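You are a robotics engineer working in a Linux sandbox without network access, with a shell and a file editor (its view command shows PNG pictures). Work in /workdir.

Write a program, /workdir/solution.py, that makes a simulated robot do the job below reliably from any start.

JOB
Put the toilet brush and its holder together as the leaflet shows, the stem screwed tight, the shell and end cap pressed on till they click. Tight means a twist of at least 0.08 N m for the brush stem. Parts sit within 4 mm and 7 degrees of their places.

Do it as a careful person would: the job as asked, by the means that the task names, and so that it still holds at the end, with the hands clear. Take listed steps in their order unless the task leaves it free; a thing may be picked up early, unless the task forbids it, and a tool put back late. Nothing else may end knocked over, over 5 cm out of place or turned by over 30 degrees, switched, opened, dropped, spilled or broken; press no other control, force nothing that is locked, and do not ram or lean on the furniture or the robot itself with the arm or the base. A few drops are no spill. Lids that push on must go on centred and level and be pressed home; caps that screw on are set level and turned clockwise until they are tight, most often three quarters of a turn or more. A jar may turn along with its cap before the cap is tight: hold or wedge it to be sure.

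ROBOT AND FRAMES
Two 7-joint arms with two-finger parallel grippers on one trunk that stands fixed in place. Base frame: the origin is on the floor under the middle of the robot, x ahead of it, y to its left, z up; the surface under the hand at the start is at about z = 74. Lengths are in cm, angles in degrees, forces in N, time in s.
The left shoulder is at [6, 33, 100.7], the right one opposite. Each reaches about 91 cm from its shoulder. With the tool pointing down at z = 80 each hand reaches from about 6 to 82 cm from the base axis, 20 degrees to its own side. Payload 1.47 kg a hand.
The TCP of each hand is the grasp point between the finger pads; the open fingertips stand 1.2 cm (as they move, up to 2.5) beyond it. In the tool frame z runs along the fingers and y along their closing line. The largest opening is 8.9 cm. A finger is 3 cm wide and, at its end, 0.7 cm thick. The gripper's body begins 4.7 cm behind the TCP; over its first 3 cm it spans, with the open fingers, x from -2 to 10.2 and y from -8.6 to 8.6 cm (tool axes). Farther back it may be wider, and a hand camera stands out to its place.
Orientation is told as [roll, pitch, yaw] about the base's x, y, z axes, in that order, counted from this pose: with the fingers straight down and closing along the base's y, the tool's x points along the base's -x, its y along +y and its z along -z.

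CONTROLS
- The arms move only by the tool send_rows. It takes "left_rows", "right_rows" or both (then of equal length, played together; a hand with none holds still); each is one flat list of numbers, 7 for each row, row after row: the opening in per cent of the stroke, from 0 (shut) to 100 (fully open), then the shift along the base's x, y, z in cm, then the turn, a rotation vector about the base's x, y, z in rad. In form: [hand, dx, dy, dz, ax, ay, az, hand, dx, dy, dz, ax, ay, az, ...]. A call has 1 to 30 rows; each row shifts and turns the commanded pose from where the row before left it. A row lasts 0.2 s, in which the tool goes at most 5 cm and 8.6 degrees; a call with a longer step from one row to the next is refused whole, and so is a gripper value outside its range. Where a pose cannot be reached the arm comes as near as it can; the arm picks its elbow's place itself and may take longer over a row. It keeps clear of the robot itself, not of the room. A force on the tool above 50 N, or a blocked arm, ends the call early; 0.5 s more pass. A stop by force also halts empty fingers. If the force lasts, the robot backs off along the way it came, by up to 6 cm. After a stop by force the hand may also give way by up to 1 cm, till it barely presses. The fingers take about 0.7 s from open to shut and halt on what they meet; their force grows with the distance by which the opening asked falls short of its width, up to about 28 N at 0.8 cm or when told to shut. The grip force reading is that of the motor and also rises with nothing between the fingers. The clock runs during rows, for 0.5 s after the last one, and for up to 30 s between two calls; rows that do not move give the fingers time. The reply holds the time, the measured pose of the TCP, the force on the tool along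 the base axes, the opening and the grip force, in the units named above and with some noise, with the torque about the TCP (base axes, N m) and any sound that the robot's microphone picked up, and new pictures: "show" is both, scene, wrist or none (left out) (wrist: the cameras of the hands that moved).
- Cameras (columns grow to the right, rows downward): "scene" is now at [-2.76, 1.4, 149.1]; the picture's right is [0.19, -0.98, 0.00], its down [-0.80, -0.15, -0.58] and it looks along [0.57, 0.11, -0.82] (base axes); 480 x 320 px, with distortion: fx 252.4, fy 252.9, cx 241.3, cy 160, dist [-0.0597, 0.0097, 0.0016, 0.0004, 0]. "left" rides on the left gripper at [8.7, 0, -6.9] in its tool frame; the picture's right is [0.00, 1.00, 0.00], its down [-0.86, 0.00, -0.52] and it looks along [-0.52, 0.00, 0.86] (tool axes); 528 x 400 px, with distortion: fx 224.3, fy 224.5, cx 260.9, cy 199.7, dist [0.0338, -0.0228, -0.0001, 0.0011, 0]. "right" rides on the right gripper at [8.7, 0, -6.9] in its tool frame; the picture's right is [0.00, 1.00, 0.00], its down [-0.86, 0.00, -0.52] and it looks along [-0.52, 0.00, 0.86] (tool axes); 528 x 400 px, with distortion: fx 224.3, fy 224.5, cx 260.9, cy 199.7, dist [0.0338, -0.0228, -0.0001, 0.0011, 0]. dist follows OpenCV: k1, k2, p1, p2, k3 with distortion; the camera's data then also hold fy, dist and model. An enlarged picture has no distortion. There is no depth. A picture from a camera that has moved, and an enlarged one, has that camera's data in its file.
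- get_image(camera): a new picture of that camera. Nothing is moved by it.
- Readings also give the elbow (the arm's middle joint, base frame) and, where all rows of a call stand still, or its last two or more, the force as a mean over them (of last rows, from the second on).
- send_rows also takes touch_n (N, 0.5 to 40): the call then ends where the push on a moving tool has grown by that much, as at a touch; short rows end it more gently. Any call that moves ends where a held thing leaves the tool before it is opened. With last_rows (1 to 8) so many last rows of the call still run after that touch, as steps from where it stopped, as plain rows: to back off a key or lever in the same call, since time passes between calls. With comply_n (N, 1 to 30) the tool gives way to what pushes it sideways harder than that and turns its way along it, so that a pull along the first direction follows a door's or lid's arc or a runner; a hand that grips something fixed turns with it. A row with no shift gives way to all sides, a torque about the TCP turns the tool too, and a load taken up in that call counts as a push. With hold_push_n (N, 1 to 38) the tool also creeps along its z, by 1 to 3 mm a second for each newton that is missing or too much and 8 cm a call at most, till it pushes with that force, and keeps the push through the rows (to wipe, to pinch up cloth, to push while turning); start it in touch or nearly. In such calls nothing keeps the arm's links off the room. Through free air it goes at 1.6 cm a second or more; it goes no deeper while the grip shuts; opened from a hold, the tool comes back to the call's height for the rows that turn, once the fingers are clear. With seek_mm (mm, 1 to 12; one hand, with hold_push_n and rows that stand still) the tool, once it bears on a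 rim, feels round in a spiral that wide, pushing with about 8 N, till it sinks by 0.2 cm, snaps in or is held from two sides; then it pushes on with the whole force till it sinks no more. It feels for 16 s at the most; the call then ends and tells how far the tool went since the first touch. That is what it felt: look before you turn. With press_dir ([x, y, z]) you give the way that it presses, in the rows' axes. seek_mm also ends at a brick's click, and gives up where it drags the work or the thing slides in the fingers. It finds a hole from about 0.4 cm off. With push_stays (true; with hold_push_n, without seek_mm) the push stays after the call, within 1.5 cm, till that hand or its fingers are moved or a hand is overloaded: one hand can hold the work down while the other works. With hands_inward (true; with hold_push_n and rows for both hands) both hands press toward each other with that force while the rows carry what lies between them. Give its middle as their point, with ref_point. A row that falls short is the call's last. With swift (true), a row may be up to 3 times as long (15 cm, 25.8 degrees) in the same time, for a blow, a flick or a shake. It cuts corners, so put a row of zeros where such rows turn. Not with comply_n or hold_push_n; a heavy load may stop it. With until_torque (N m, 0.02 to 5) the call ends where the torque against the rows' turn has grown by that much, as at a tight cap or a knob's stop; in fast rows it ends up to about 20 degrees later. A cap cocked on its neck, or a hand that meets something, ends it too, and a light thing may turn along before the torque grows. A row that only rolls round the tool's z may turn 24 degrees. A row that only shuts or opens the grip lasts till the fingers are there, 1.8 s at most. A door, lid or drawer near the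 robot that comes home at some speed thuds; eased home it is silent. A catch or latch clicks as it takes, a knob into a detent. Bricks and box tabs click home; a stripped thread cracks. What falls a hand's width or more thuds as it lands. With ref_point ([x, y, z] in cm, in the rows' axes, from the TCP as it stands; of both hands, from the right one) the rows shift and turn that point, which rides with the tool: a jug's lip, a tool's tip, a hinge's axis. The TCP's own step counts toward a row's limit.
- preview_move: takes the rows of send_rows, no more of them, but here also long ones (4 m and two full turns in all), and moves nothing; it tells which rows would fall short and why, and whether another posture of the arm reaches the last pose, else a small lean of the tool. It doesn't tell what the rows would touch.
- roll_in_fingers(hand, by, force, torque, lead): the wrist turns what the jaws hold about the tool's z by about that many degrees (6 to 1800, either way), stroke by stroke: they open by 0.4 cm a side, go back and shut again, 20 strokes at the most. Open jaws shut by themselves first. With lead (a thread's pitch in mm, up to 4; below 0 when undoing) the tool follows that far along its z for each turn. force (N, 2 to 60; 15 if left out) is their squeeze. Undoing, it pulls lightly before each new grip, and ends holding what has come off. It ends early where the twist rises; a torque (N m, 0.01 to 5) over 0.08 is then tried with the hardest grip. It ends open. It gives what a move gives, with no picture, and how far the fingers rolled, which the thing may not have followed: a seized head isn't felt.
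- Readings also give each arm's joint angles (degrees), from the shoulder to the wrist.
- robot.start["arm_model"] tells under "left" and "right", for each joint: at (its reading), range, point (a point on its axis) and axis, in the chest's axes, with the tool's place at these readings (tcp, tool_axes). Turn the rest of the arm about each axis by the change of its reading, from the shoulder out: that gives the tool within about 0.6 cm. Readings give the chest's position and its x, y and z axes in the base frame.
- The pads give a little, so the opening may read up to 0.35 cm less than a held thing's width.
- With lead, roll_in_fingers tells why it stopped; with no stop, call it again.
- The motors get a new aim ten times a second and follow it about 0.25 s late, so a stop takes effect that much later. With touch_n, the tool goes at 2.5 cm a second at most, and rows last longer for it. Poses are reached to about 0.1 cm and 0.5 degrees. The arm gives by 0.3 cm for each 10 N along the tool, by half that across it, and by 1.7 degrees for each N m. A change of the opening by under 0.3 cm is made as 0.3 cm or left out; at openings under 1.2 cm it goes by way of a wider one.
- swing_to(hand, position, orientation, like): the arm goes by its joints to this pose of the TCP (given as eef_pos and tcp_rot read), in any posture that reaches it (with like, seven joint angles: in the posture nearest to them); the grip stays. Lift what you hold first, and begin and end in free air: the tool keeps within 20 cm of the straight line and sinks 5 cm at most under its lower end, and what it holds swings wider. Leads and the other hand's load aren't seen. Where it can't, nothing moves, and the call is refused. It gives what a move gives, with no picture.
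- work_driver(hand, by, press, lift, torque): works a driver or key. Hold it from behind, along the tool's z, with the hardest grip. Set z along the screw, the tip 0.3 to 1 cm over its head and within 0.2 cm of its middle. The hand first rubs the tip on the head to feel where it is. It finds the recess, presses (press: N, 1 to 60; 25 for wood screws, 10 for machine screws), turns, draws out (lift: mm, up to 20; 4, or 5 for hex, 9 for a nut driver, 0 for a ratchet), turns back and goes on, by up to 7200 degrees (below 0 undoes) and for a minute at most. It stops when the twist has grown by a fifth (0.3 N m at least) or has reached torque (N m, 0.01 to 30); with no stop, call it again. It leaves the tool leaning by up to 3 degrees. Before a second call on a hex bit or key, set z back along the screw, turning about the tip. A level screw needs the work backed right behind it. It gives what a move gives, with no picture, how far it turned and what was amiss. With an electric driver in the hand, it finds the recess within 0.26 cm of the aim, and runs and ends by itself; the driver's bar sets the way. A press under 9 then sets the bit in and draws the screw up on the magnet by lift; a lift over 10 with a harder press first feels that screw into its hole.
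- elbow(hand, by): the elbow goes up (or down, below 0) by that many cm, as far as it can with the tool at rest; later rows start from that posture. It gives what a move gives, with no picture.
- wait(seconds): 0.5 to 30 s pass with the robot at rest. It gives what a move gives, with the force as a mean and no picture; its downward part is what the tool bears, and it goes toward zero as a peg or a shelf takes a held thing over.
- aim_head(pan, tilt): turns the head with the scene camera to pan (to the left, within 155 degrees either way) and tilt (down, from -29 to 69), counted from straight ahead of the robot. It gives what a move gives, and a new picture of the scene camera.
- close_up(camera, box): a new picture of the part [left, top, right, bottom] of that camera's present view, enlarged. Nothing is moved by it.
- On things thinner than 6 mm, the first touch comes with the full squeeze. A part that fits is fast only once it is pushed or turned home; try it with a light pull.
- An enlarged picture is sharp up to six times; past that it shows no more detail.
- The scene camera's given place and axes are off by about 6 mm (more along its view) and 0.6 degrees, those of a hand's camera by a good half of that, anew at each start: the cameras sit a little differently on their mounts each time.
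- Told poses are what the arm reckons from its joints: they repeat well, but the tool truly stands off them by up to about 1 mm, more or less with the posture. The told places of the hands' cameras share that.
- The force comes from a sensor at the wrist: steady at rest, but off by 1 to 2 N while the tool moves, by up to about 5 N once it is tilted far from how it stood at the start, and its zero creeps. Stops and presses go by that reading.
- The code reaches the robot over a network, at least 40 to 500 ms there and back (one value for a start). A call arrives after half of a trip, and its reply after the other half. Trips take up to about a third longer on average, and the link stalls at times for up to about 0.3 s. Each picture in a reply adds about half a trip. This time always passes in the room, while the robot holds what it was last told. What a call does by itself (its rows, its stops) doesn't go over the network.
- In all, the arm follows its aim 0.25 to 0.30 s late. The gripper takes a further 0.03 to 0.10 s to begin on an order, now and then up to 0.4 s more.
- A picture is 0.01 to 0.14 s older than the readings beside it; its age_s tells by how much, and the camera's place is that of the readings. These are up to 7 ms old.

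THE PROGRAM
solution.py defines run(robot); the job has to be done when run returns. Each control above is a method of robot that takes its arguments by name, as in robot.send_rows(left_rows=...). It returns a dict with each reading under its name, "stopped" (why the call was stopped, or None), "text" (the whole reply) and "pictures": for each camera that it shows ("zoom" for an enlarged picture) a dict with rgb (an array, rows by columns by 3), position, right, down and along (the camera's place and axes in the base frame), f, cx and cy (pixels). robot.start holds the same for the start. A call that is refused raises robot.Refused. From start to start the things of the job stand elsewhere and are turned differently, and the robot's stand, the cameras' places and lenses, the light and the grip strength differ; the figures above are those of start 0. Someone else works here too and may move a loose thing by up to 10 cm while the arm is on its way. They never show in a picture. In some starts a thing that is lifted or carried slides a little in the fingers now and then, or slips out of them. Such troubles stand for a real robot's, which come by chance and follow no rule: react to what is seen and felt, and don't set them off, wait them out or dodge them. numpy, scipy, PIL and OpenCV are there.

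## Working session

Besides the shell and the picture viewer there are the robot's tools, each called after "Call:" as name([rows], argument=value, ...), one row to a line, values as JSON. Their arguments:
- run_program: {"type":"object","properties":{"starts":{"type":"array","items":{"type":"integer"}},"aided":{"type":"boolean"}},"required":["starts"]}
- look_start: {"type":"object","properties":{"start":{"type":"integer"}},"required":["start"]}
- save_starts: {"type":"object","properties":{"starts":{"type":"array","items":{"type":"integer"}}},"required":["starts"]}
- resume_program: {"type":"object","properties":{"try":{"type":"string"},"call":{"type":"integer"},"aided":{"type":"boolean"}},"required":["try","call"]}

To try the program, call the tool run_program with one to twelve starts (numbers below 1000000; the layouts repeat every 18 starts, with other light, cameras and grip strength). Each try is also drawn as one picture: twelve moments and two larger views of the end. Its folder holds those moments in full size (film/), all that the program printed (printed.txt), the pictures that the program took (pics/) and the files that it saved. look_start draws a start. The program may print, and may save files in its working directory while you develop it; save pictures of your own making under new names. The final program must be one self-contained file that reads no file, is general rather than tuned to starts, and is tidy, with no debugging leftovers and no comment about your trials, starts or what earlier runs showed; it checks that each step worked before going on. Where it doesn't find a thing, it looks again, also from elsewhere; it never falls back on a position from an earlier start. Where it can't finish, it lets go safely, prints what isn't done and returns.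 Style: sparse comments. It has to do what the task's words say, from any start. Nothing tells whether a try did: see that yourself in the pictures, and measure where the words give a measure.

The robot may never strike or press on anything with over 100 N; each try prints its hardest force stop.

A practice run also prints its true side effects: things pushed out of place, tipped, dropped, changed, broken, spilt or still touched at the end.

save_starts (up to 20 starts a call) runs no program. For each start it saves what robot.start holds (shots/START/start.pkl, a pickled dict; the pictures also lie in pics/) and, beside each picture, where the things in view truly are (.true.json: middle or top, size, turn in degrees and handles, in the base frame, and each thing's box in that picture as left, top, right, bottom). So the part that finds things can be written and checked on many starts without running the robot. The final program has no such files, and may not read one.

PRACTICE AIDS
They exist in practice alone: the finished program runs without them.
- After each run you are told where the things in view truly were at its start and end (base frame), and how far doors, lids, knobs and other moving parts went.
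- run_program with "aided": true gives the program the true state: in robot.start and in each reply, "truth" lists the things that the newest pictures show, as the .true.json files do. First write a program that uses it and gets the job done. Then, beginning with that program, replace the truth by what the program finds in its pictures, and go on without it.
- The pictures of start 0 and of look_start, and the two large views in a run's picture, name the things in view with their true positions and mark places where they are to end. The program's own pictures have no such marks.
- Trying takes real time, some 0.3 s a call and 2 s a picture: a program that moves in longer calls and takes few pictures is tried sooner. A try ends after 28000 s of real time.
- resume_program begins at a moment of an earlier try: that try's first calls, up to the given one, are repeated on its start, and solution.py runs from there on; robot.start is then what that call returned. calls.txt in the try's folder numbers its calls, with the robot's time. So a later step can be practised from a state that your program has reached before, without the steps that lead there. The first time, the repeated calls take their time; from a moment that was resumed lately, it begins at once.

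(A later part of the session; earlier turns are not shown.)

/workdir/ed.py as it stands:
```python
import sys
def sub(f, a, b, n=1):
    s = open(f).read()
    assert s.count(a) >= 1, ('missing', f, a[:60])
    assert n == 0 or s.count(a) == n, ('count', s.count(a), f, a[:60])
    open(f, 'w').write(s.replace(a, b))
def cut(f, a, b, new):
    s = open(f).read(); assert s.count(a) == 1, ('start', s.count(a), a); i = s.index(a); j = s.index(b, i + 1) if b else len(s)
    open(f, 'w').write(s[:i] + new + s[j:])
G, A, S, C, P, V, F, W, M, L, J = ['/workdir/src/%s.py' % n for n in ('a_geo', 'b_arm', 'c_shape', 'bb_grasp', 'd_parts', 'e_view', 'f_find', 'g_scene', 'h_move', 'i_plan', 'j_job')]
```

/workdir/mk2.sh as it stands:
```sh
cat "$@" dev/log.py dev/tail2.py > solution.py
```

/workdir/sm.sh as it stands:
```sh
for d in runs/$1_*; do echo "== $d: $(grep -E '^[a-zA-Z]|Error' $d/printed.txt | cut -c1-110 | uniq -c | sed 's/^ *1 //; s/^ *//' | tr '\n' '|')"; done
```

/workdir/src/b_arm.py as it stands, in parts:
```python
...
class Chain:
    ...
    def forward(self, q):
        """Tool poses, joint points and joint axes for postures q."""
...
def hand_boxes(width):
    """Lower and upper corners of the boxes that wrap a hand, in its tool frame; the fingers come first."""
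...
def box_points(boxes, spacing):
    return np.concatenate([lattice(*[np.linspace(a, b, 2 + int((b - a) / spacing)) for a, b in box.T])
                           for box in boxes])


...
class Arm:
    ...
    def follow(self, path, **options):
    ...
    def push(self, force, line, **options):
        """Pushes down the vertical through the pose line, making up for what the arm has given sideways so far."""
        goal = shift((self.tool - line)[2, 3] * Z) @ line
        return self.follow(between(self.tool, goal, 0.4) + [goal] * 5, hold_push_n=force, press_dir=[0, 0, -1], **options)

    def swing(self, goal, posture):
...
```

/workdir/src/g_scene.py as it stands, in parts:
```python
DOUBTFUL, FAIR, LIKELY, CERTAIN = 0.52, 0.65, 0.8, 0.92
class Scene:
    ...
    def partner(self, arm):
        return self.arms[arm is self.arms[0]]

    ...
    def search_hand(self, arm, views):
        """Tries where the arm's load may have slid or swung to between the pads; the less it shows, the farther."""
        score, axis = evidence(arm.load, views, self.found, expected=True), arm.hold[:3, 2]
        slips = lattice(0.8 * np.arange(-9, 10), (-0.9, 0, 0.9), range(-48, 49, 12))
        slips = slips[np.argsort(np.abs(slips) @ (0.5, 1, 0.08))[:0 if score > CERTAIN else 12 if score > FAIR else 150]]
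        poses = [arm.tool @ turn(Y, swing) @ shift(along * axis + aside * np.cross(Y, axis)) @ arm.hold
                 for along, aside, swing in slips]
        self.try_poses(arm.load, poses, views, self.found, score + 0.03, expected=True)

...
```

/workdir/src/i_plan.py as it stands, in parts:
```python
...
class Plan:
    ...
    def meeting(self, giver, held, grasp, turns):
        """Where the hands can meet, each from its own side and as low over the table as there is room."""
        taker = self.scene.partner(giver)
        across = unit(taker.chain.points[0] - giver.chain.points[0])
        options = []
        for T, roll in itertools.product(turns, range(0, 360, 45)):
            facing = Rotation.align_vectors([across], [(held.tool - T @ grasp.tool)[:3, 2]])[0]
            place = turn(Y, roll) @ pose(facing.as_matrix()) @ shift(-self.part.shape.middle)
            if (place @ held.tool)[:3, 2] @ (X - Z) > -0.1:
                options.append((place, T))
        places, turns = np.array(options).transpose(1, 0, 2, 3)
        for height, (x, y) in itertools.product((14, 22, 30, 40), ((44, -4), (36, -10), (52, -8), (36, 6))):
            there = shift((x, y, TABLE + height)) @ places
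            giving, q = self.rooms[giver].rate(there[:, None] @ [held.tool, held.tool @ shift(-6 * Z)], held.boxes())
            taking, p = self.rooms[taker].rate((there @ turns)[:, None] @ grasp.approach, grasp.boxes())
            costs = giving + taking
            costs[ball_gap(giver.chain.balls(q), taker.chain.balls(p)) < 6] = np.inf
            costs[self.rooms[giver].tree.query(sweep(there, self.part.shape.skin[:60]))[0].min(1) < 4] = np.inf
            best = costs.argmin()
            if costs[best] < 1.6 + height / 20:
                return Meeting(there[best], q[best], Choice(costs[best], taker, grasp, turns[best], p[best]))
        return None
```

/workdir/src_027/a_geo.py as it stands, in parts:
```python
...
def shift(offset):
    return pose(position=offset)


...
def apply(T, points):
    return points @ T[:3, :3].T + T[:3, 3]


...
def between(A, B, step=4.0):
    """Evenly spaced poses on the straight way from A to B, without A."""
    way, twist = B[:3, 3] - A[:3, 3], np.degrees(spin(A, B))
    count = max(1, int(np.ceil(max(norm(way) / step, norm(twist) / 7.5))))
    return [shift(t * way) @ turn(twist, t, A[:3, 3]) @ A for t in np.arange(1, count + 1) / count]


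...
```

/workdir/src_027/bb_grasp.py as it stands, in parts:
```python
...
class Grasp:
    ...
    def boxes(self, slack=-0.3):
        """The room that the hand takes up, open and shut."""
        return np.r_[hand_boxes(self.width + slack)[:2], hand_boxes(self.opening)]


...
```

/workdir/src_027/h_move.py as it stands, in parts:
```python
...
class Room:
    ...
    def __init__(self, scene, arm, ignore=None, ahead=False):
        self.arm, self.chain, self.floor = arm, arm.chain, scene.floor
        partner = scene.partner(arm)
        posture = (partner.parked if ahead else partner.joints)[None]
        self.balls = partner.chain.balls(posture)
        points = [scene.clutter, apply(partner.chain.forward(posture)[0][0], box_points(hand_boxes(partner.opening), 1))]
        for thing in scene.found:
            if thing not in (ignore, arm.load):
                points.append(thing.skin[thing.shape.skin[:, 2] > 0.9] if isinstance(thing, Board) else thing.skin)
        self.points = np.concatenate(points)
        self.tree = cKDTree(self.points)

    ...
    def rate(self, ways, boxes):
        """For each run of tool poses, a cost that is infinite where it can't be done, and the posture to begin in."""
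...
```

```bash
cd /workdir && cat > /tmp/e.py <<'EOF'
from ed import *
sub(L, """            giving, q = self.rooms[giver].rate(there[:, None] @ [held.tool, held.tool @ shift(-6 * Z)], held.boxes())
            taking, p = self.rooms[taker].rate((there @ turns)[:, None] @ grasp.approach, grasp.boxes())
""", """            giving, q = self.rooms[giver].rate(there[:, None] @ leaving, held.boxes() + leeway)
            taking, p = self.rooms[taker].rate((there @ turns)[:, None] @ grasp.approach, grasp.boxes() + leeway)
""")
sub(L, """        places, turns = np.array(options).transpose(1, 0, 2, 3)
""", """        places, turns = np.array(options).transpose(1, 0, 2, 3)
        leaving, leeway = [held.tool, held.tool @ shift(-6 * Z)], [[-1.5], [1.5]]
""")
sub(A, """        return self.follow(between(self.tool, goal, 0.4) + [goal] * 5, hold_push_n=force, press_dir=[0, 0, -1], **options)
""", """        path = between(self.tool, goal, 0.4) + [goal] * 5
        return self.follow(path, hold_push_n=force, press_dir=[0, 0, -1], **options)
""")
sub(W, """        slips = slips[np.argsort(np.abs(slips) @ (0.5, 1, 0.08))[:0 if score > CERTAIN else 12 if score > FAIR else 150]]
""", """        count = 0 if score > CERTAIN else 12 if score > FAIR else 150
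        slips = slips[np.argsort(np.abs(slips) @ (0.5, 1, 0.08))[:count]]
""")
sub(M, """        points = [scene.clutter, apply(partner.chain.forward(posture)[0][0], box_points(hand_boxes(partner.opening), 1))]
""", """        hand = apply(partner.chain.forward(posture)[0][0], box_points(hand_boxes(partner.opening), 1))
        points = [scene.clutter, hand]
""")
EOF
PYTHONPATH=. python3 /tmp/e.py; cat src/f_find.py; sed -n 40,200p src/e_view.py; cat dev/plan_all.sh
```

```text
def evidence(thing, views, others, expected=False):
    """How well the views bear out the thing's pose: about 1 where it is right.

    Where the thing is expected, it matters less whether its colour is right and whether much of it is in sight.
    """
    total, weight, colourless = (0, 0.02, 0.85) if expected else (0, 0.1, 0.4)
    for match in match_all([thing], views, others, 0.1, 200):
        inside = apply(thing.pose, thing.shape.skin[:150])
        inside = inside[match.view.shows_of(thing, others, inside)]
        colour = match.view.likeness(thing.tint, inside).mean() if len(inside) else 0
        total += match.share * match.weigh(0.03)[0].mean() * min(1, colourless + 1.5 * colour)
        weight += match.share
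    return total / weight / thing.clarity


def guesses(thing, rest, views, spots):
    """Poses of a thing resting in the given way on one of the spots, the likeliest first."""
    shape, step = thing.shape, thing.shape.step
    spots = spots - apply(rest, shape.skin - shape.middle)[:, 2].min() * Z
    shown = np.array([view.shows(spots) for view in views])
    probes = spots[:, None] + 0.7 * apply(rest, shape.skin[:10] - shape.middle)
    colour = (shown * [view.likeness(thing.tint, probes).mean(1) for view in views]).sum(0) / (shown.sum(0) + 0.1)
    spots, shown, colour = spots[colour > 0.25], shown[:, colour > 0.25], colour[colour > 0.25]
    if not len(spots):
        return
    fields = [view.edge_field(0.55 * step * view.scale(spots[seen].mean(0))) if seen.any() else None
              for view, seen in zip(views, shown)]
    period = thing.period if abs(rest[2, 2]) > 0.99 else 360
    yaws = np.arange(0, period + 1e-6, np.degrees(1.4 * step / shape.radius))
    turns = [turn(Z, yaw) @ rest for yaw in yaws]
    scores = np.zeros((len(turns), len(spots)))
    cells = np.floor((spots[:, :2] - spots[:, :2].min(0)) / 14) @ [100, 1]
    for cell, (view, field, seen) in itertools.product(np.unique(cells), zip(views, fields, shown)):
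        chosen = np.flatnonzero((cells == cell) & seen)
        if len(chosen):
            for score, T in zip(scores, turns):
                score[chosen] += template_score(shape, T[:3, :3], spots[chosen], view, field)
    scores *= (1 + colour) / (shown.sum(0) + 1)
    while scores.max() > 0:
        best, spot = np.unravel_index(scores.argmax(), scores.shape)
        yield shift(spots[spot]) @ turns[best] @ shift(-shape.middle)
        scores[np.ix_((yaws - yaws[best] + 25) % (period or 1) < 50, norm(spots - spots[spot], axis=1) < 2.5 * step)] = 0


def template_score(shape, R, spots, view, field):
    """How well the edges of the shape, turned by R, agree with the view's at each of some nearby spots."""
    centre = spots.mean(0)
    marks, tangents = shape.template(tuple(np.round(5 * unit(view.eye - centre) @ R)))
    marks = marks @ R.T
    nx, ny = view.normals(centre + marks, tangents @ R.T).T
    axes = view.pose[:3, :3]
    x, y, z = np.float32((spots - view.eye) @ axes).T[..., None] + np.float32(marks @ axes).T[:, None]
    z = np.float32(view.f) / z
    u, v = np.float32(view.centre)
    found = cv2.remap(field, x * z + u, y * z + v, cv2.INTER_NEAREST)
    return found.reshape(len(spots), -1) @ np.float32(np.c_[nx * nx - ny * ny, 2 * nx * ny]).ravel() / len(marks)


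def stereo_points(left, right):
    """The points that two views taken side by side show clearly."""
    base = right.eye - left.eye
    along = unit(np.cross(base, left.pose[:3, 1]))
    common = frame(unit(base), np.cross(along, unit(base)), along, left.eye)
    lens = np.array([[left.f, 0, left.centre[0]], [0, left.f, left.centre[1]], [0, 0, 1]])
    padded = lens + 64 * np.outer(X, Z)
    pair = [cv2.warpPerspective(view.rgb, padded @ common[:3, :3].T @ view.pose[:3, :3] @ inv(lens),
                                (view.camera.size + (64, 0)).tolist()) for view in (left, right)]
    matcher = cv2.StereoSGBM_create(0, 64, 5, 600, 2400, 1, uniquenessRatio=15, speckleWindowSize=150, speckleRange=1)
    disparity = matcher.compute(*pair) / 16
    texture = np.abs(cv2.Sobel(cv2.GaussianBlur(pair[0], (0, 0), 1), cv2.CV_32F, 1, 0)).max(2)
    rows, columns = np.nonzero((disparity > 9) & (disparity < 62) & (texture > 25))
    rays = np.c_[columns, rows, np.ones(len(rows))] @ inv(padded).T
    points = apply(common, rays * left.f * norm(base) / disparity[rows, columns, None])
    return points[left.shows(points) & right.shows(points)]

    def project(self, points):
        local = (points - self.eye) @ self.pose[:3, :3]
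        return local[..., :2] / np.maximum(local[..., 2:], 0.01) * self.f + self.centre

    def scale(self, point):
        """Pixels to the cm."""
        return self.f / max((point - self.eye) @ self.pose[:3, 2], 5)

    def shows(self, points):
        pixels = self.project(points)
        shown = ((pixels > 3) & (pixels < self.camera.size - 4)).all(1)
        for figure in self.figures:
            shown[shown] = ~figure.hides(self.eye, points[shown])
        return shown

    def shows_of(self, thing, others, points):
        """Which of a thing's points are in sight past the others."""
        shown = self.shows(points)
        for other in others:
            if other is not thing and other.may_hide(self.eye, thing):
                back = inv(other.pose)
                shown[shown] = ~other.shape.hides(apply(back, self.eye), apply(back, points[shown]))
        return shown


class View(Sight):
    """A picture, freed of its distortion."""

    def __init__(self, camera, picture, figures):
        super().__init__(camera, figures)
        self.told = told_pose(picture)
        self.pose = self.told @ camera.error
        self.f, self.centre = picture['f'], np.array([picture['cx'], picture['cy']])
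        self.rgb = np.ascontiguousarray(picture['rgb'])
        if 'dist' in picture:
            lens, plain = (np.array([[self.f, 0, self.centre[0]], [0, fy, self.centre[1]], [0, 0, 1]])
                           for fy in (picture['fy'], self.f))
            self.rgb = cv2.undistort(self.rgb, lens, np.array(picture['dist'], float), None, plain)
        smooth = cv2.GaussianBlur(np.float32(self.rgb), (0, 0), 0.7)
        self.tint = cv2.transform(np.log(smooth + 6), np.array([[1 / 3] * 3, [-1, 1, 0], [0, -1, 1]]))
        light = cv2.GaussianBlur(smooth.mean(2), (0, 0), 4)[..., None] + 30
        self.slopes = [cv2.Scharr(smooth, -1, *order) / 32 / light for order in ((1, 0), (0, 1))]
        self.faint = 0.01 + 2.5 * float(np.median(norm(self.slopes[0][::4, ::4], axis=2)))

    def is_blank(self, points):
        """Which points fall where the picture has no edge nearby."""
        power = cv2.dilate(np.hypot(*self.slopes), np.ones((5, 5)))
        return self.shows(points) & (norm(sample(power, self.project(points)), axis=1) < 1.5 * self.faint)

    def normals(self, points, tangents):
        return unit(self.project(points + 0.01 * tangents) - self.project(points)) @ [[0, 1], [-1, 0]]

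    def likeness(self, tint, points):
        """How well the picture's colour at the points agrees with a tint."""
        off = (sample(self.tint, self.project(points)) - self.camera.table_tint - tint[0]) / tint[1]
        return np.exp(-0.5 * (off ** 2).sum(-1))

    def edge_field(self, blur):
        """The direction of the edges round each pixel, as a vector at twice their angle."""
        dx, dy = self.slopes
        xx, xy, yy = (dx * dx).sum(2), (dx * dy).sum(2), (dy * dy).sum(2)
        power = cv2.dilate(xx + yy, np.ones((3, 3))) + self.faint ** 2
        return blur * cv2.GaussianBlur(np.dstack([xx - yy, 2 * xy]) / power[..., None], (0, 0), blur)


class Match:
    """The picture's edges that lie near each point of a thing's edges, measured across them."""

    def __init__(self, view, thing, others, reach, count):
        self.view, self.thing = view, thing
        marks, tangents = thing.shape.edges(apply(inv(thing.pose), view.eye), count)
        points = apply(thing.pose, marks)
        shown = view.shows_of(thing, others, points)
        self.marks, self.share = marks[shown], shown.mean()
        if not shown.any():
            return
        self.scale = view.scale(thing.middle)
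        self.pixels = view.project(points[shown])
        self.normals = view.normals(points[shown], tangents[shown] @ thing.pose[:3, :3].T)
        half = int(max(reach * self.scale, 4))
        steps = np.arange(-half, half + 1.)
        dx, dy = (sample(slope, self.pixels[:, None] + steps[:, None] * self.normals[:, None])
                  for slope in view.slopes)
        nx, ny = self.normals.T[..., None, None]
        across, along = norm(dx * nx + dy * ny, axis=2), norm(dx * ny - dy * nx, axis=2)
        before, here, after = across[:, :-2], across[:, 1:-1], across[:, 2:]
        peak = (here > before) & (here >= after)
        self.steps = steps[1:-1] + peak * (after - before) / np.maximum(4 * here - 2 * before - 2 * after, 1e-9)
        power = peak * np.maximum(here - 1.5 * along[:, 1:-1], 0) ** 2
        self.strength = power / (power + view.faint ** 2)

    def weigh(self, blur):
        """For each point, how well an edge bears it out, and how many pixels away that edge is."""
        points = apply(self.thing.pose, self.marks)
        gaps = self.steps - ((self.view.project(points) - self.pixels) * self.normals).sum(1, keepdims=True)
        weights = self.strength * np.exp(-0.5 * gaps ** 2 / self.variance(blur))
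        return weights.max(1), (weights ** 2 * gaps).sum(1) / ((weights ** 2).sum(1) + 1e-12)

    def variance(self, blur):
        return (blur * self.scale) ** 2 + 1

    def slopes(self):
        """How the points move across their edges as the thing moves, and as the camera does."""
        points, R = apply(self.thing.pose, self.marks), self.view.pose[:3, :3]
        local = (points - self.view.eye) @ R
        slope = np.c_[self.normals, -(self.normals * local[:, :2]).sum(1) / local[:, 2]] * self.view.f / local[:, 2:]
        return (np.c_[slope @ R.T, np.cross(points - self.thing.middle, slope @ R.T)],
                -np.c_[slope, np.cross(local, slope)])


def match_all(things, views, others, reach, count):
    matches = [Match(view, thing, others, reach, count) for view in views for thing in things]
    return [match for match in matches if len(match.marks) > 5]


def small_move(twist):
    return pose(cv2.Rodrigues(twist[3:])[0], twist[:3])


def fit(things, views, others=(), blurs=(0.4, 0.2, 0.08, 0.03), count=300, anchor=None, calibrate=False):
    """Moves the things till their edges lie on those of the views; mounted ones are drawn to a common axis.

    Each camera but that of the anchor arm may give way a little; when calibrating, it keeps what it gave.
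    """
    cameras = list({view.camera: None for view in views})
    slots = {item: np.arange(6) + 6 * i for i, item in enumerate([*things, *cameras])}
    slack = [0.5 if calibrate else 0.005 if anchor and camera.arm is anchor else 0.05 for camera in cameras]
    stiffness = np.concatenate([thing.freedom for thing in things] + [[s] * 3 + [s / 50] * 3 for s in slack]) ** -2.
    origins = [(thing.pose, thing.middle) for thing in things]
    stack = [thing for thing in things if thing.freedom is MOUNTED]
    state = np.zeros(len(stiffness))
    for view in views:
        view.pose = view.told @ view.camera.error
    for blur in blurs:
        matches = match_all(things, views, others, 3 * blur, count)
        for _ in range(4):
            H, g = np.diag(stiffness), -stiffness * state
            for match in matches:
                support, gaps = match.weigh(blur)
                J, slot = np.hstack(match.slopes()), np.r_[slots[match.thing], slots[match.view.camera]]
                weighted = J.T * support / match.variance(blur) * 200 / count
                H[np.ix_(slot, slot)] += weighted @ J
                g[slot] += weighted @ gaps
            for (lower, upper), axis in itertools.product(zip(stack, stack[1:]), (0, 1)):
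                slot, spring = [slots[lower][axis], slots[upper][axis]], np.array([600, -600])
                H[np.ix_(slot, slot)] += [spring, -spring]
                g[slot] += spring * (upper.middle - lower.middle)[axis]
            state += np.linalg.solve(H, g)
            for thing, (origin, middle) in zip(things, origins):
                thing.pose = shift(middle) @ small_move(state[slots[thing]]) @ shift(-middle) @ origin
            for view in views:
                view.pose = view.told @ view.camera.error @ small_move(state[slots[view.camera]])
    if calibrate:
        for camera in cameras:
            camera.error = camera.error @ small_move(state[slots[camera]])

(python dev/t9.py 0 1 2 3 4 5 6 7 > /tmp/a.txt 2>&1 & python dev/t9.py 8 9 10 12 13 14 15 > /tmp/b.txt 2>&1; wait); cat /tmp/a.txt /tmp/b.txt | grep -v -E '^   [a-z]+ \[. G c0\.[03] s1 dip[0-9] rel0 z[0-9]+\] [0-9]s' | sed 's/ swings / sw/; s/ rows / r/' | cut -c1-230
```

```bash
cd /workdir && cat > /tmp/e.py <<'EOF'
from ed import *
sub(F, """        scores[np.ix_((yaws - yaws[best] + 25) % (period or 1) < 50, norm(spots - spots[spot], axis=1) < 2.5 * step)] = 0
""", """        alike = (yaws - yaws[best] + 25) % (period or 1) < 50
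        scores[np.ix_(alike, norm(spots - spots[spot], axis=1) < 2.5 * step)] = 0
""")
EOF
PYTHONPATH=. python3 /tmp/e.py; cat src/*.py > solution.py; bash dev/plan_all.sh | cut -c1-150 | grep -v "^   shell\|^   cup" | head -50; bash mk2.sh src/*.py
```

```text
layout 0
   stem [R G c0.0 s0 dip70 rel70 z85] [L G c0.0 s1 dip36 rel0 z94] 5s r108 sw14
   grip [L G c0.4 s1 dip20 rel20 z82] 4s r80 sw7
   cap [R G c1.2 s1 dip19 rel20 z77] 4s r52 sw4
layout 1
   stem [R G c0.0 s0 dip70 rel70 z85] [L G c0.0 s1 dip36 rel0 z94] 5s r102 sw12
   grip [R G c2.1 s1 dip8 rel90 z77] 2s r86 sw9
layout 2
   stem [R G c0.0 s0 dip70 rel70 z84] [L G c0.0 s1 dip36 rel0 z94] 5s r102 sw14
layout 3
   cap [L G c1.2 s1 dip18 rel20 z78] 2s r59 sw6
layout 4
   stem [R G c0.3 s0 dip70 rel70 z85] [L G c0.0 s1 dip48 rel0 z93] 5s r111 sw18
   grip [L G c0.4 s1 dip20 rel20 z82] 2s r92 sw7
   cap [L G c1.3 s1 dip1 rel0 z77] 5s r52 sw5
layout 5
   stem [R G c0.0 s0 dip70 rel70 z84] [L G c0.0 s1 dip36 rel0 z94] 5s r95 sw14
   cap [L G c1.2 s1 dip22 rel20 z78] 2s r66 sw5
layout 6
   stem [R G c0.3 s0 dip70 rel70 z85] [L G c0.0 s1 dip48 rel0 z93] 5s r102 sw18
layout 7
   guard [L G c1.2 s1 dip8 rel20 z78] 2s r71 sw7
   stem [R G c0.0 s0 dip70 rel70 z84] [L G c0.0 s1 dip36 rel0 z94] 5s r102 sw14
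   cap [R G c1.2 s1 dip20 rel20 z77] 5s r59 sw6
layout 8
layout 9
   guard [L G c1.2 s1 dip12 rel20 z79] 2s r71 sw6
   grip [L G c0.4 s1 dip20 rel20 z83] 3s r86 sw7
layout 10
   stem [R G c0.0 s0 dip70 rel70 z84] [L G c0.0 s1 dip36 rel0 z94] 5s r102 sw12
   grip [R G c0.4 s1 dip20 rel20 z82] 4s r79 sw10
   cap [R G c1.7 s1 dip59 rel45 z77] 1s r52 sw7
layout 12
   head [L G c2.1 s1 dip3 rel90 z77] 5s r116 sw10
   stem [R G c0.0 s0 dip70 rel70 z84] [L G c0.0 s1 dip36 rel0 z94] 5s r109 sw12
   grip [L G c0.4 s1 dip20 rel20 z82] 2s r86 sw7
layout 13
   stem [R G c0.0 s0 dip70 rel70 z85] [L G c0.0 s1 dip36 rel0 z94] 5s r98 sw14
layout 14
   grip [L G c0.4 s1 dip20 rel20 z82] 2s r86 sw7
   cap [R G c1.2 s1 dip19 rel20 z77] 2s r59 sw4
layout 15
   head [R G c0.4 s1 dip19 rel20 z86] 2s r86 sw7
   stem [R G c0.0 s0 dip70 rel70 z85] [L G c0.0 s1 dip36 rel0 z94] 5s r105 sw15
```

Call:
run_program(starts=[187,188,189,191,193,195,196,190], aided=true)

```text
start 187: the program ran to its end; ended at 1349 s after 996 calls; force stops 1, the hardest at 64 N; side effects: none; picture: runs/037_start187/film.png
truly, at the start (base frame, cm): holder foot middle [51.0, 17.6, 74.9], turned -15.0 degrees; drip cup middle [48.8, 47.6, 79.6], turned -43.0 degrees; brush head middle [40.3, -20.2, 81.7], turned -22.0 degrees; splash guard middle [35.8, 42.1, 75.7], turned -62.0 degrees; handle grip middle [40.0, 17.2, 78.2], turned 123.0 degrees; holder shell middle [59.1, 34.8, 77.3], turned -33.0 degrees; brush stem middle [61.6, -17.6, 83.0], turned -88.0 degrees; end cap middle [61.3, 9.0, 75.0], turned 167.0 degrees; brush parts board middle [51.4, -12.4, 75.6], turned -88.0 degrees; cistern block box middle [66.0, -28.5, 78.1], turned -86.0 degrees; cistern block box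 middle [75.0, -28.0, 78.1], turned -96.0 degrees; holder parts board middle [52.1, 49.1, 74.5], turned -91.0 degrees; yellow display tray left front ear middle [61.1, -43.9, 74.1], turned to 0.0 degrees (shut 90.0, open 0.0)
truly, at the end (base frame, cm): holder foot middle [55.1, 3.9, 78.3], turned 24.0 degrees; drip cup middle [57.8, -2.4, 79.4], turned 24.0 degrees; brush head middle [47.2, 31.3, 77.0], turned -80.0 degrees; splash guard middle [50.7, 31.7, 76.8], turned 94.0 degrees; handle grip middle [64.2, 33.5, 75.6], turned 92.0 degrees; holder shell middle [57.1, -0.8, 79.2], turned 24.0 degrees; brush stem middle [61.2, 33.1, 75.8], turned -83.0 degrees; end cap middle [61.7, 8.9, 75.0], turned -178.0 degrees; holder parts board middle [52.1, 49.1, 74.5], turned -91.0 degrees; cistern block box middle [66.0, -28.5, 78.1], turned -86.0 degrees; yellow display tray left front ear middle [61.1, -43.9, 74.1], turned to 0.0 degrees (shut 90.0, open 0.0)
truly, parts that move: yellow display tray left front ear turns from 90 (shut) to 0 (open) degrees: 0 at the start, 0 to 0 on the way, 0 at the end; yellow display tray left inner wall turns from 90 (shut) to 0 (open) degrees: 0 at the start, 0 to 0 on the way, 0 at the end; yellow display tray left wall top turns from 90 (shut) to 0 (open) degrees: 0 at the start, 0 to 0 on the way, 0 at the end; yellow display tray left outer wall turns from 90 (shut) to 0 (open) degrees: 0 at the start, 0 to 0 on the way, 0 at the end; yellow display tray front wall turns from 90 (shut) to 0 (open) degrees: 0 at the start, 0 to 0 on the way, 0 at the end; yellow display tray left back ear turns from 90 (shut) to 0 (open) degrees: 0 at the start, 0 to 0 on the way, 0 at the end

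start 188: the program ran to its end; ended at 654 s after 502 calls; force stops 0; side effects: none; picture: runs/037_start188/film.png
truly, at the start (base frame, cm): holder foot middle [48.1, 22.9, 74.9], turned -126.0 degrees; drip cup middle [38.7, 54.2, 79.6], turned 91.0 degrees; brush head middle [36.1, -6.7, 81.7], turned -120.0 degrees; splash guard middle [45.4, 39.2, 75.7], turned 126.0 degrees; handle grip middle [26.9, 0.6, 79.0], turned -29.0 degrees; holder shell middle [66.9, 56.6, 76.9], turned 127.0 degrees; brush stem middle [49.4, -6.0, 83.0], turned -99.0 degrees; end cap middle [62.5, -1.0, 75.0], turned -47.0 degrees; brush parts board middle [40.4, 1.0, 75.6], turned -99.0 degrees; cistern block box middle [56.0, -23.5, 78.1], turned -86.0 degrees; cistern block box middle [65.0, -23.0, 78.1], turned -96.0 degrees; brush leaflet middle [68.6, 25.8, 87.3], turned -90.0 degrees; yellow display tray left inner wall middle [60.5, -33.1, 74.1], turned to 0.0 degrees (shut 90.0, open 0.0); yellow display tray left front ear middle [51.1, -38.9, 74.1], turned to 0.0 degrees (shut 90.0, open 0.0); yellow display tray left wall top middle [60.5, -36.0, 74.1], turned to 0.0 degrees (shut 90.0, open 0.0)
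truly, at the end (base frame, cm): holder foot middle [48.2, 23.3, 74.9], turned -122.0 degrees; drip cup middle [48.2, 23.2, 81.7], turned 56.0 degrees; brush head middle [48.2, 23.2, 84.2], turned -123.0 degrees; splash guard middle [48.2, 23.2, 87.0], turned 57.0 degrees; handle grip middle [48.3, 23.2, 101.3], turned 16.0 degrees; holder shell middle [48.2, 23.3, 80.1], turned 58.0 degrees; brush stem middle [48.2, 23.2, 98.3], turned -52.0 degrees; end cap middle [48.2, 23.2, 106.6], turned 45.0 degrees; yellow display tray left front ear middle [51.1, -38.9, 74.1], turned to 0.0 degrees (shut 90.0, open 0.0); cistern block box middle [56.0, -23.5, 78.1], turned -86.0 degrees; holder parts board middle [41.5, 51.6, 74.5], turned -87.0 degrees; yellow display tray front wall middle [50.9, -53.0, 74.1], turned to 0.0 degrees (shut 90.0, open 0.0); yellow display tray left wall top middle [60.5, -36.0, 74.1], turned to 0.0 degrees (shut 90.0, open 0.0); yellow display tray left inner wall middle [60.5, -33.1, 74.1], turned to 0.0 degrees (shut 90.0, open 0.0); yellow display tray left outer wall middle [60.5, -39.0, 74.1], turned to 0.0 degrees (shut 90.0, open 0.0)
truly, parts that move: yellow display tray left inner wall turns from 90 (shut) to 0 (open) degrees: 0 at the start, 0 to 0 on the way, 0 at the end; yellow display tray left front ear turns from 90 (shut) to 0 (open) degrees: 0 at the start, 0 to 0 on the way, 0 at the end; yellow display tray left wall top turns from 90 (shut) to 0 (open) degrees: 0 at the start, 0 to 0 on the way, 0 at the end; yellow display tray left outer wall turns from 90 (shut) to 0 (open) degrees: 0 at the start, 0 to 0 on the way, 0 at the end; yellow display tray left back ear turns from 90 (shut) to 0 (open) degrees: 0 at the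 start, 0 to 0 on the way, 0 at the end; yellow display tray front wall turns from 90 (shut) to 0 (open) degrees: 0 at the start, 0 to 0 on the way, 0 at the end

start 189: the program ran to its end; ended at 830 s after 452 calls; force stops 0; side effects: none; picture: runs/037_start189/film.png
truly, at the start (base frame, cm): holder foot middle [41.2, 16.5, 74.9], turned 122.0 degrees; drip cup middle [39.5, 50.9, 79.6], turned 122.0 degrees; brush head middle [29.7, 5.8, 80.9], turned 13.0 degrees; splash guard middle [25.7, 54.4, 75.9], turned 177.0 degrees; handle grip middle [57.3, -20.9, 79.0], turned 74.0 degrees; holder shell middle [58.1, 54.6, 77.5], turned -19.0 degrees; brush stem middle [52.8, -17.1, 83.0], turned -91.0 degrees; end cap middle [32.9, 32.4, 75.0], turned 39.0 degrees; cistern block box middle [56.0, -28.5, 78.1], turned -86.0 degrees; cistern block box middle [65.0, -28.0, 78.1], turned -96.0 degrees; yellow display tray left inner wall middle [60.5, -38.1, 74.1], turned to 0.0 degrees (shut 90.0, open 0.0); yellow display tray left wall top middle [60.5, -41.0, 74.1], turned to 0.0 degrees (shut 90.0, open 0.0); yellow display tray left front ear middle [51.1, -43.9, 74.1], turned to 0.0 degrees (shut 90.0, open 0.0); yellow display tray left outer wall middle [60.5, -44.0, 74.1], turned to 0.0 degrees (shut 90.0, open 0.0); brush parts board middle [42.9, -11.4, 75.6], turned -91.0 degrees; yellow display tray left back ear middle [69.9, -43.9, 74.1], turned to 0.0 degrees (shut 90.0, open 0.0)
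truly, at the end (base frame, cm): holder foot middle [41.2, 16.5, 74.9], turned 121.0 degrees; drip cup middle [41.2, 16.4, 81.7], turned 119.0 degrees; brush head middle [41.3, 16.3, 84.2], turned 119.0 degrees; splash guard middle [41.2, 16.4, 87.0], turned 120.0 degrees; handle grip middle [41.3, 16.3, 101.3], turned 118.0 degrees; holder shell middle [41.2, 16.5, 80.1], turned 121.0 degrees; brush stem middle [41.3, 16.3, 98.3], turned -48.0 degrees; end cap middle [41.3, 16.3, 106.6], turned 39.0 degrees; cistern block box middle [56.0, -28.5, 78.1], turned -86.0 degrees; yellow display tray left front ear middle [51.1, -43.9, 74.1], turned to 0.0 degrees (shut 90.0, open 0.0); holder parts board middle [42.3, 50.6, 74.5], turned -79.0 degrees; yellow display tray left inner wall middle [60.5, -38.1, 74.1], turned to 0.0 degrees (shut 90.0, open 0.0); cistern block box middle [65.0, -28.0, 78.1], turned -96.0 degrees; yellow display tray left wall top middle [60.5, -41.0, 74.1], turned to 0.0 degrees (shut 90.0, open 0.0); brush parts board middle [42.9, -11.4, 75.6], turned -91.0 degrees; yellow display tray left outer wall middle [60.5, -44.0, 74.1], turned to 0.0 degrees (shut 90.0, open 0.0)
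truly, parts that move: yellow display tray left inner wall turns from 90 (shut) to 0 (open) degrees: 0 at the start, 0 to 0 on the way, 0 at the end; yellow display tray left wall top turns from 90 (shut) to 0 (open) degrees: 0 at the start, 0 to 0 on the way, 0 at the end; yellow display tray left front ear turns from 90 (shut) to 0 (open) degrees: 0 at the start, 0 to 0 on the way, 0 at the end; yellow display tray left outer wall turns from 90 (shut) to 0 (open) degrees: 0 at the start, 0 to 0 on the way, 0 at the end; yellow display tray left back ear turns from 90 (shut) to 0 (open) degrees: 0 at the start, 0 to 0 on the way, 0 at the end

start 191: the program ran to its end; ended at 741 s after 513 calls; force stops 0; side effects: none; picture: runs/037_start191/film.png
truly, at the start (base frame, cm): holder foot middle [49.5, 17.7, 74.9], turned 18.0 degrees; drip cup middle [47.1, 45.9, 79.6], turned -81.0 degrees; brush head middle [41.9, 2.3, 80.9], turned 166.0 degrees; splash guard middle [59.9, 51.7, 76.0], turned 36.0 degrees; handle grip middle [36.6, 15.2, 78.2], turned -89.0 degrees; holder shell middle [55.3, 32.3, 77.2], turned 128.0 degrees; brush stem middle [58.5, -19.5, 83.0], turned -90.0 degrees; end cap middle [50.5, -8.5, 75.8], turned 1.0 degrees; brush parts board middle [48.5, -14.0, 75.6], turned -90.0 degrees; holder parts board middle [47.1, 45.9, 74.5], turned -81.0 degrees; cistern block box middle [61.0, -33.5, 78.1], turned -86.0 degrees; cistern block box middle [70.0, -33.0, 78.1], turned -96.0 degrees; brush leaflet middle [77.0, 11.0, 87.3], turned -93.0 degrees; small toilet cleaner bottle middle [66.6, 70.1, 82.9], turned 78.0 degrees
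truly, at the end (base frame, cm): holder foot middle [49.6, 18.0, 74.9], turned 20.0 degrees; drip cup middle [49.6, 18.1, 81.7], turned -162.0 degrees; brush head middle [49.7, 18.1, 84.2], turned -161.0 degrees; splash guard middle [49.7, 18.0, 87.0], turned 19.0 degrees; handle grip middle [49.7, 18.1, 101.3], turned 8.0 degrees; holder shell middle [49.6, 18.0, 80.1], turned -160.0 degrees; brush stem middle [49.7, 18.1, 98.3], turned -70.0 degrees; end cap middle [49.7, 18.1, 106.6], turned 46.0 degrees; cistern block box middle [61.0, -33.5, 78.1], turned -86.0 degrees; holder parts board middle [47.1, 45.9, 74.5], turned -81.0 degrees; yellow display tray left front ear middle [56.1, -48.9, 74.1], turned to 0.0 degrees (shut 90.0, open 0.0); brush parts board middle [48.5, -14.0, 75.6], turned -90.0 degrees; bleach ticket middle [53.6, 77.2, 77.1], turned -90.0 degrees
truly, parts that move: yellow display tray left front ear turns from 90 (shut) to 0 (open) degrees: 0 at the start, 0 to 0 on the way, 0 at the end; yellow display tray left inner wall turns from 90 (shut) to 0 (open) degrees: 0 at the start, 0 to 0 on the way, 0 at the end; yellow display tray left wall top turns from 90 (shut) to 0 (open) degrees: 0 at the start, 0 to 0 on the way, 0 at the end; yellow display tray left outer wall turns from 90 (shut) to 0 (open) degrees: 0 at the start, 0 to 0 on the way, 0 at the end; yellow display tray left back ear turns from 90 (shut) to 0 (open) degrees: 0 at the start, 0 to 0 on the way, 0 at the end

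start 193: the program ran to its end; ended at 581 s after 408 calls; force stops 0; side effects: none; picture: runs/037_start193/film.png
truly, at the start (base frame, cm): holder foot middle [49.5, 22.5, 74.9], turned 1.0 degrees; drip cup middle [38.8, 52.1, 79.6], turned -92.0 degrees; brush head middle [39.5, 7.9, 80.9], turned 49.0 degrees; splash guard middle [32.9, 34.4, 75.2], turned 33.0 degrees; handle grip middle [49.7, 6.9, 78.2], turned -68.0 degrees; holder shell middle [54.8, 50.5, 77.6], turned 74.0 degrees; brush stem middle [55.6, -18.6, 83.0], turned -89.0 degrees; end cap middle [59.5, 2.1, 75.0], turned -98.0 degrees; brush parts board middle [45.5, -13.3, 75.6], turned -89.0 degrees; cistern block box middle [56.0, -28.5, 78.1], turned -86.0 degrees; cistern block box middle [65.0, -28.0, 78.1], turned -96.0 degrees; holder parts board middle [38.8, 52.1, 74.5], turned -92.0 degrees; yellow display tray left inner wall middle [60.5, -38.1, 74.1], turned to 0.0 degrees (shut 90.0, open 0.0)
truly, at the end (base frame, cm): holder foot middle [49.5, 22.7, 74.9], turned 2.0 degrees; drip cup middle [49.6, 22.7, 81.7], turned -180.0 degrees; brush head middle [49.6, 22.6, 84.2], turned 2.0 degrees; splash guard middle [49.5, 22.6, 87.0], turned 1.0 degrees; handle grip middle [49.6, 22.6, 101.3], turned -90.0 degrees; holder shell middle [49.5, 22.7, 80.1], turned -178.0 degrees; brush stem middle [49.6, 22.6, 98.3], turned 23.0 degrees; end cap middle [49.6, 22.6, 106.6], turned -53.0 degrees; cistern block box middle [56.0, -28.5, 78.1], turned -86.0 degrees; holder parts board middle [38.8, 52.1, 74.5], turned -92.0 degrees; yellow display tray left front ear middle [51.1, -43.9, 74.1], turned to 0.0 degrees (shut 90.0, open 0.0); yellow display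 tray left inner wall middle [60.5, -38.1, 74.1], turned to 0.0 degrees (shut 90.0, open 0.0); cistern block box middle [65.0, -28.0, 78.1], turned -96.0 degrees; yellow display tray left wall top middle [60.5, -41.0, 74.1], turned to 0.0 degrees (shut 90.0, open 0.0); brush parts board middle [45.5, -13.3, 75.6], turned -89.0 degrees; yellow display tray left outer wall middle [60.5, -44.0, 74.1], turned to 0.0 degrees (shut 90.0, open 0.0)
truly, parts that move: yellow display tray left inner wall turns from 90 (shut) to 0 (open) degrees: 0 at the start, 0 to 0 on the way, 0 at the end; yellow display tray left front ear turns from 90 (shut) to 0 (open) degrees: 0 at the start, 0 to 0 on the way, 0 at the end; yellow display tray left wall top turns from 90 (shut) to 0 (open) degrees: 0 at the start, 0 to 0 on the way, 0 at the end; yellow display tray left outer wall turns from 90 (shut) to 0 (open) degrees: 0 at the start, 0 to 0 on the way, 0 at the end; yellow display tray front wall turns from 90 (shut) to 0 (open) degrees: 0 at the start, 0 to 0 on the way, 0 at the end; yellow display tray left back ear turns from 90 (shut) to 0 (open) degrees: 0 at the start, 0 to 0 on the way, 0 at the end

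start 195: the program ran to its end; ended at 583 s after 446 calls; force stops 0; side effects: none; picture: runs/037_start195/film.png
truly, at the start (base frame, cm): holder foot middle [53.9, 23.2, 74.9], turned -26.0 degrees; drip cup middle [52.0, 50.7, 79.6], turned -41.0 degrees; brush head middle [78.3, -4.0, 80.9], turned 86.0 degrees; splash guard middle [48.2, 36.1, 75.2], turned -2.0 degrees; handle grip middle [38.5, -7.1, 79.0], turned -24.0 degrees; holder shell middle [69.1, 57.1, 77.1], turned -173.0 degrees; brush stem middle [58.7, -12.6, 83.0], turned -97.0 degrees; end cap middle [62.7, 10.1, 75.0], turned 77.0 degrees; brush parts board middle [49.4, -5.9, 75.6], turned -97.0 degrees; cistern block box middle [66.0, -28.5, 78.1], turned -86.0 degrees; holder parts board middle [49.9, 52.7, 74.5], turned -95.0 degrees; brush leaflet middle [82.1, 25.4, 87.3], turned -91.0 degrees; cistern block box middle [75.0, -28.0, 78.1], turned -96.0 degrees; yellow display tray left front ear middle [61.1, -43.9, 74.1], turned to 0.0 degrees (shut 90.0, open 0.0); yellow display tray left inner wall middle [70.5, -38.0, 74.1], turned to 0.0 degrees (shut 90.0, open 0.0)
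truly, at the end (base frame, cm): holder foot middle [53.8, 23.2, 74.9], turned -25.0 degrees; drip cup middle [53.7, 23.2, 81.7], turned -28.0 degrees; splash guard middle [53.7, 23.2, 87.0], turned -27.0 degrees; handle grip middle [53.7, 23.2, 101.3], turned 44.0 degrees; holder shell middle [53.8, 23.2, 80.1], turned -26.0 degrees; brush stem middle [53.7, 23.2, 98.3], turned -85.0 degrees; end cap middle [53.7, 23.2, 106.6], turned 168.0 degrees; holder parts board middle [49.9, 52.7, 74.5], turned -95.0 degrees; cistern block box middle [66.0, -28.5, 78.1], turned -86.0 degrees; yellow display tray left front ear middle [61.1, -43.9, 74.1], turned to 0.0 degrees (shut 90.0, open 0.0)
truly, parts that move: yellow display tray left front ear turns from 90 (shut) to 0 (open) degrees: 0 at the start, 0 to 0 on the way, 0 at the end; yellow display tray left inner wall turns from 90 (shut) to 0 (open) degrees: 0 at the start, 0 to 0 on the way, 0 at the end; yellow display tray left wall top turns from 90 (shut) to 0 (open) degrees: 0 at the start, 0 to 0 on the way, 0 at the end; yellow display tray left outer wall turns from 90 (shut) to 0 (open) degrees: 0 at the start, 0 to 0 on the way, 0 at the end; yellow display tray left back ear turns from 90 (shut) to 0 (open) degrees: 0 at the start, 0 to 0 on the way, 0 at the end

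start 196: the program ran to its end; ended at 793 s after 688 calls; force stops 0; side effects: none; picture: runs/037_start196/film.png
truly, at the start (base frame, cm): holder foot middle [47.6, 12.7, 74.9], turned -162.0 degrees; drip cup middle [43.4, 43.0, 79.6], turned 138.0 degrees; brush head middle [26.4, 2.5, 80.9], turned 157.0 degrees; splash guard middle [36.7, 27.1, 75.2], turned -41.0 degrees; handle grip middle [35.9, 12.7, 78.2], turned 22.0 degrees; holder shell middle [62.5, 48.0, 77.3], turned 49.0 degrees; brush stem middle [50.5, -21.4, 83.0], turned -92.0 degrees; end cap middle [42.0, -2.9, 75.0], turned -77.0 degrees; brush parts board middle [40.6, -15.6, 75.6], turned -92.0 degrees; brush leaflet middle [70.4, 11.5, 87.3], turned -89.0 degrees; holder parts board middle [43.5, 46.3, 74.5], turned -91.0 degrees; cistern block box middle [56.0, -33.5, 78.1], turned -86.0 degrees; cistern block box middle [65.0, -33.0, 78.1], turned -96.0 degrees; small toilet cleaner bottle middle [61.5, 70.1, 82.9], turned 78.0 degrees
truly, at the end (base frame, cm): holder foot middle [47.6, 12.7, 74.9], turned -162.0 degrees; drip cup middle [43.4, 43.0, 79.6], turned 138.0 degrees; brush head middle [26.4, 2.5, 80.9], turned 157.0 degrees; splash guard middle [36.7, 27.1, 75.2], turned -41.0 degrees; handle grip middle [35.9, 12.7, 78.2], turned 22.0 degrees; holder shell middle [95.6, 48.7, 76.9], turned 180.0 degrees; brush stem middle [50.5, -21.4, 83.0], turned -92.0 degrees; end cap middle [42.0, -2.9, 75.0], turned -77.0 degrees; cistern block box middle [56.0, -33.5, 78.1], turned -86.0 degrees; yellow display tray left front ear middle [51.1, -48.9, 74.1], turned to 0.0 degrees (shut 90.0, open 0.0); brush parts board middle [40.6, -15.6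, 75.6], turned -92.0 degrees; holder parts board middle [43.5, 46.3, 74.5], turned -91.0 degrees; bleach ticket middle [48.6, 77.2, 77.1], turned -90.0 degrees; cistern block box middle [65.0, -33.0, 78.1], turned -96.0 degrees; small toilet cleaner bottle middle [61.5, 70.1, 82.9], turned 78.0 degrees; yellow display tray left inner wall middle [60.5, -43.1, 74.1], turned to 0.0 degrees (shut 90.0, open 0.0)
truly, parts that move: yellow display tray left inner wall turns from 90 (shut) to 0 (open) degrees: 0 at the start, 0 to 0 on the way, 0 at the end; yellow display tray left front ear turns from 90 (shut) to 0 (open) degrees: 0 at the start, 0 to 0 on the way, 0 at the end; yellow display tray left wall top turns from 90 (shut) to 0 (open) degrees: 0 at the start, 0 to 0 on the way, 0 at the end

start 190: the program ran to its end; ended at 1264 s after 982 calls; force stops 0; side effects: none; picture: runs/037_start190/film.png
truly, at the start (base frame, cm): holder foot middle [52.3, 9.0, 74.9], turned -85.0 degrees; drip cup middle [46.7, 36.5, 79.6], turned 100.0 degrees; brush head middle [38.9, 13.9, 80.9], turned -16.0 degrees; splash guard middle [33.5, 24.2, 75.6], turned -91.0 degrees; handle grip middle [63.7, 4.9, 78.2], turned -174.0 degrees; holder shell middle [55.9, 43.8, 77.7], turned -143.0 degrees; brush stem middle [58.0, -19.1, 83.0], turned -85.0 degrees; end cap middle [63.9, -32.2, 75.0], turned -165.0 degrees; brush parts board middle [47.6, -14.6, 75.6], turned -85.0 degrees; cistern block box middle [61.0, -38.5, 78.1], turned -86.0 degrees; cistern block box middle [70.0, -38.0, 78.1], turned -96.0 degrees; yellow display tray left inner wall middle [65.5, -48.1, 74.1], turned to 0.0 degrees (shut 90.0, open 0.0); holder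 parts board middle [45.1, 39.7, 74.5], turned -82.0 degrees; yellow display tray left wall top middle [65.5, -51.0, 74.1], turned to 0.0 degrees (shut 90.0, open 0.0); brush leaflet middle [77.8, 7.8, 87.3], turned -89.0 degrees; yellow display tray left front ear middle [56.1, -53.9, 74.1], turned to 0.0 degrees (shut 90.0, open 0.0)
truly, at the end (base frame, cm): holder foot middle [52.5, 9.0, 74.9], turned -85.0 degrees; drip cup middle [52.5, 8.9, 81.7], turned 93.0 degrees; brush head middle [38.0, 45.8, 77.4], turned -71.0 degrees; splash guard middle [36.1, 51.3, 76.8], turned 16.0 degrees; handle grip middle [32.5, 61.9, 75.6], turned 32.0 degrees; holder shell middle [52.5, 9.0, 80.1], turned 94.0 degrees; brush stem middle [33.4, 59.1, 75.9], turned 7.0 degrees; end cap middle [63.9, -32.2, 75.0], turned -165.0 degrees; cistern block box middle [61.0, -38.5, 78.1], turned -86.0 degrees; bleach ticket middle [53.6, 72.2, 77.1], turned -90.0 degrees; brush parts board middle [47.6, -14.6, 75.6], turned -85.0 degrees
truly, parts that move: yellow display tray left inner wall turns from 90 (shut) to 0 (open) degrees: 0 at the start, 0 to 0 on the way, 0 at the end; yellow display tray left wall top turns from 90 (shut) to 0 (open) degrees: 0 at the start, 0 to 0 on the way, 0 at the end; yellow display tray left front ear turns from 90 (shut) to 0 (open) degrees: 0 at the start, 0 to 0 on the way, 0 at the end; yellow display tray left outer wall turns from 90 (shut) to 0 (open) degrees: 0 at the start, 0 to 0 on the way, 0 at the end; yellow display tray left back ear turns from 90 (shut) to 0 (open) degrees: 0 at the start, 0 to 0 on the way, 0 at the end
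```

```bash
cd /workdir; bash sm.sh 037
```

```text
== runs/037_start187: guard: it slipped out of the fingers|grip: it does not show in the holder|3 grip: the holder is not where it was|8 grip: the holder is nowhere to be seen|Stopped: the grip could not be put in its place.|Not done. These are not in their places: shell, cup, guard, stem, grip, cap.|cpu 182 calls 996|
== runs/037_start188: stem: it is not tight yet|The brush and its holder are put together.|cpu 65 calls 502|
== runs/037_start189: shell: it does not show where it should|The brush and its holder are put together.|cpu 65 calls 450|
== runs/037_start190: grip: it does not show in the holder|3 grip: the holder is not where it was|8 grip: it is nowhere to be seen|Stopped: the grip could not be put in its place.|Not done. These are not in their places: guard, stem, grip, cap.|cpu 188 calls 982|
== runs/037_start191: stem: it is not as it was|stem: it is not tight yet|The brush and its holder are put together.|cpu 66 calls 513|
== runs/037_start193: The brush and its holder are put together.|cpu 54 calls 408|
== runs/037_start195: cup: the fingers did not get hold of it|The brush and its holder are put together.|cpu 61 calls 446|
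== runs/037_start196: shell: it slipped out of the fingers|4 shell: it is nowhere to be seen|4 shell: it is not as it was|3 shell: it is nowhere to be seen|Stopped: the shell could not be put in its place.|Not done. These are not in their places: shell, cup, head, guard, stem, grip, cap.|cpu 286 calls 688|
```

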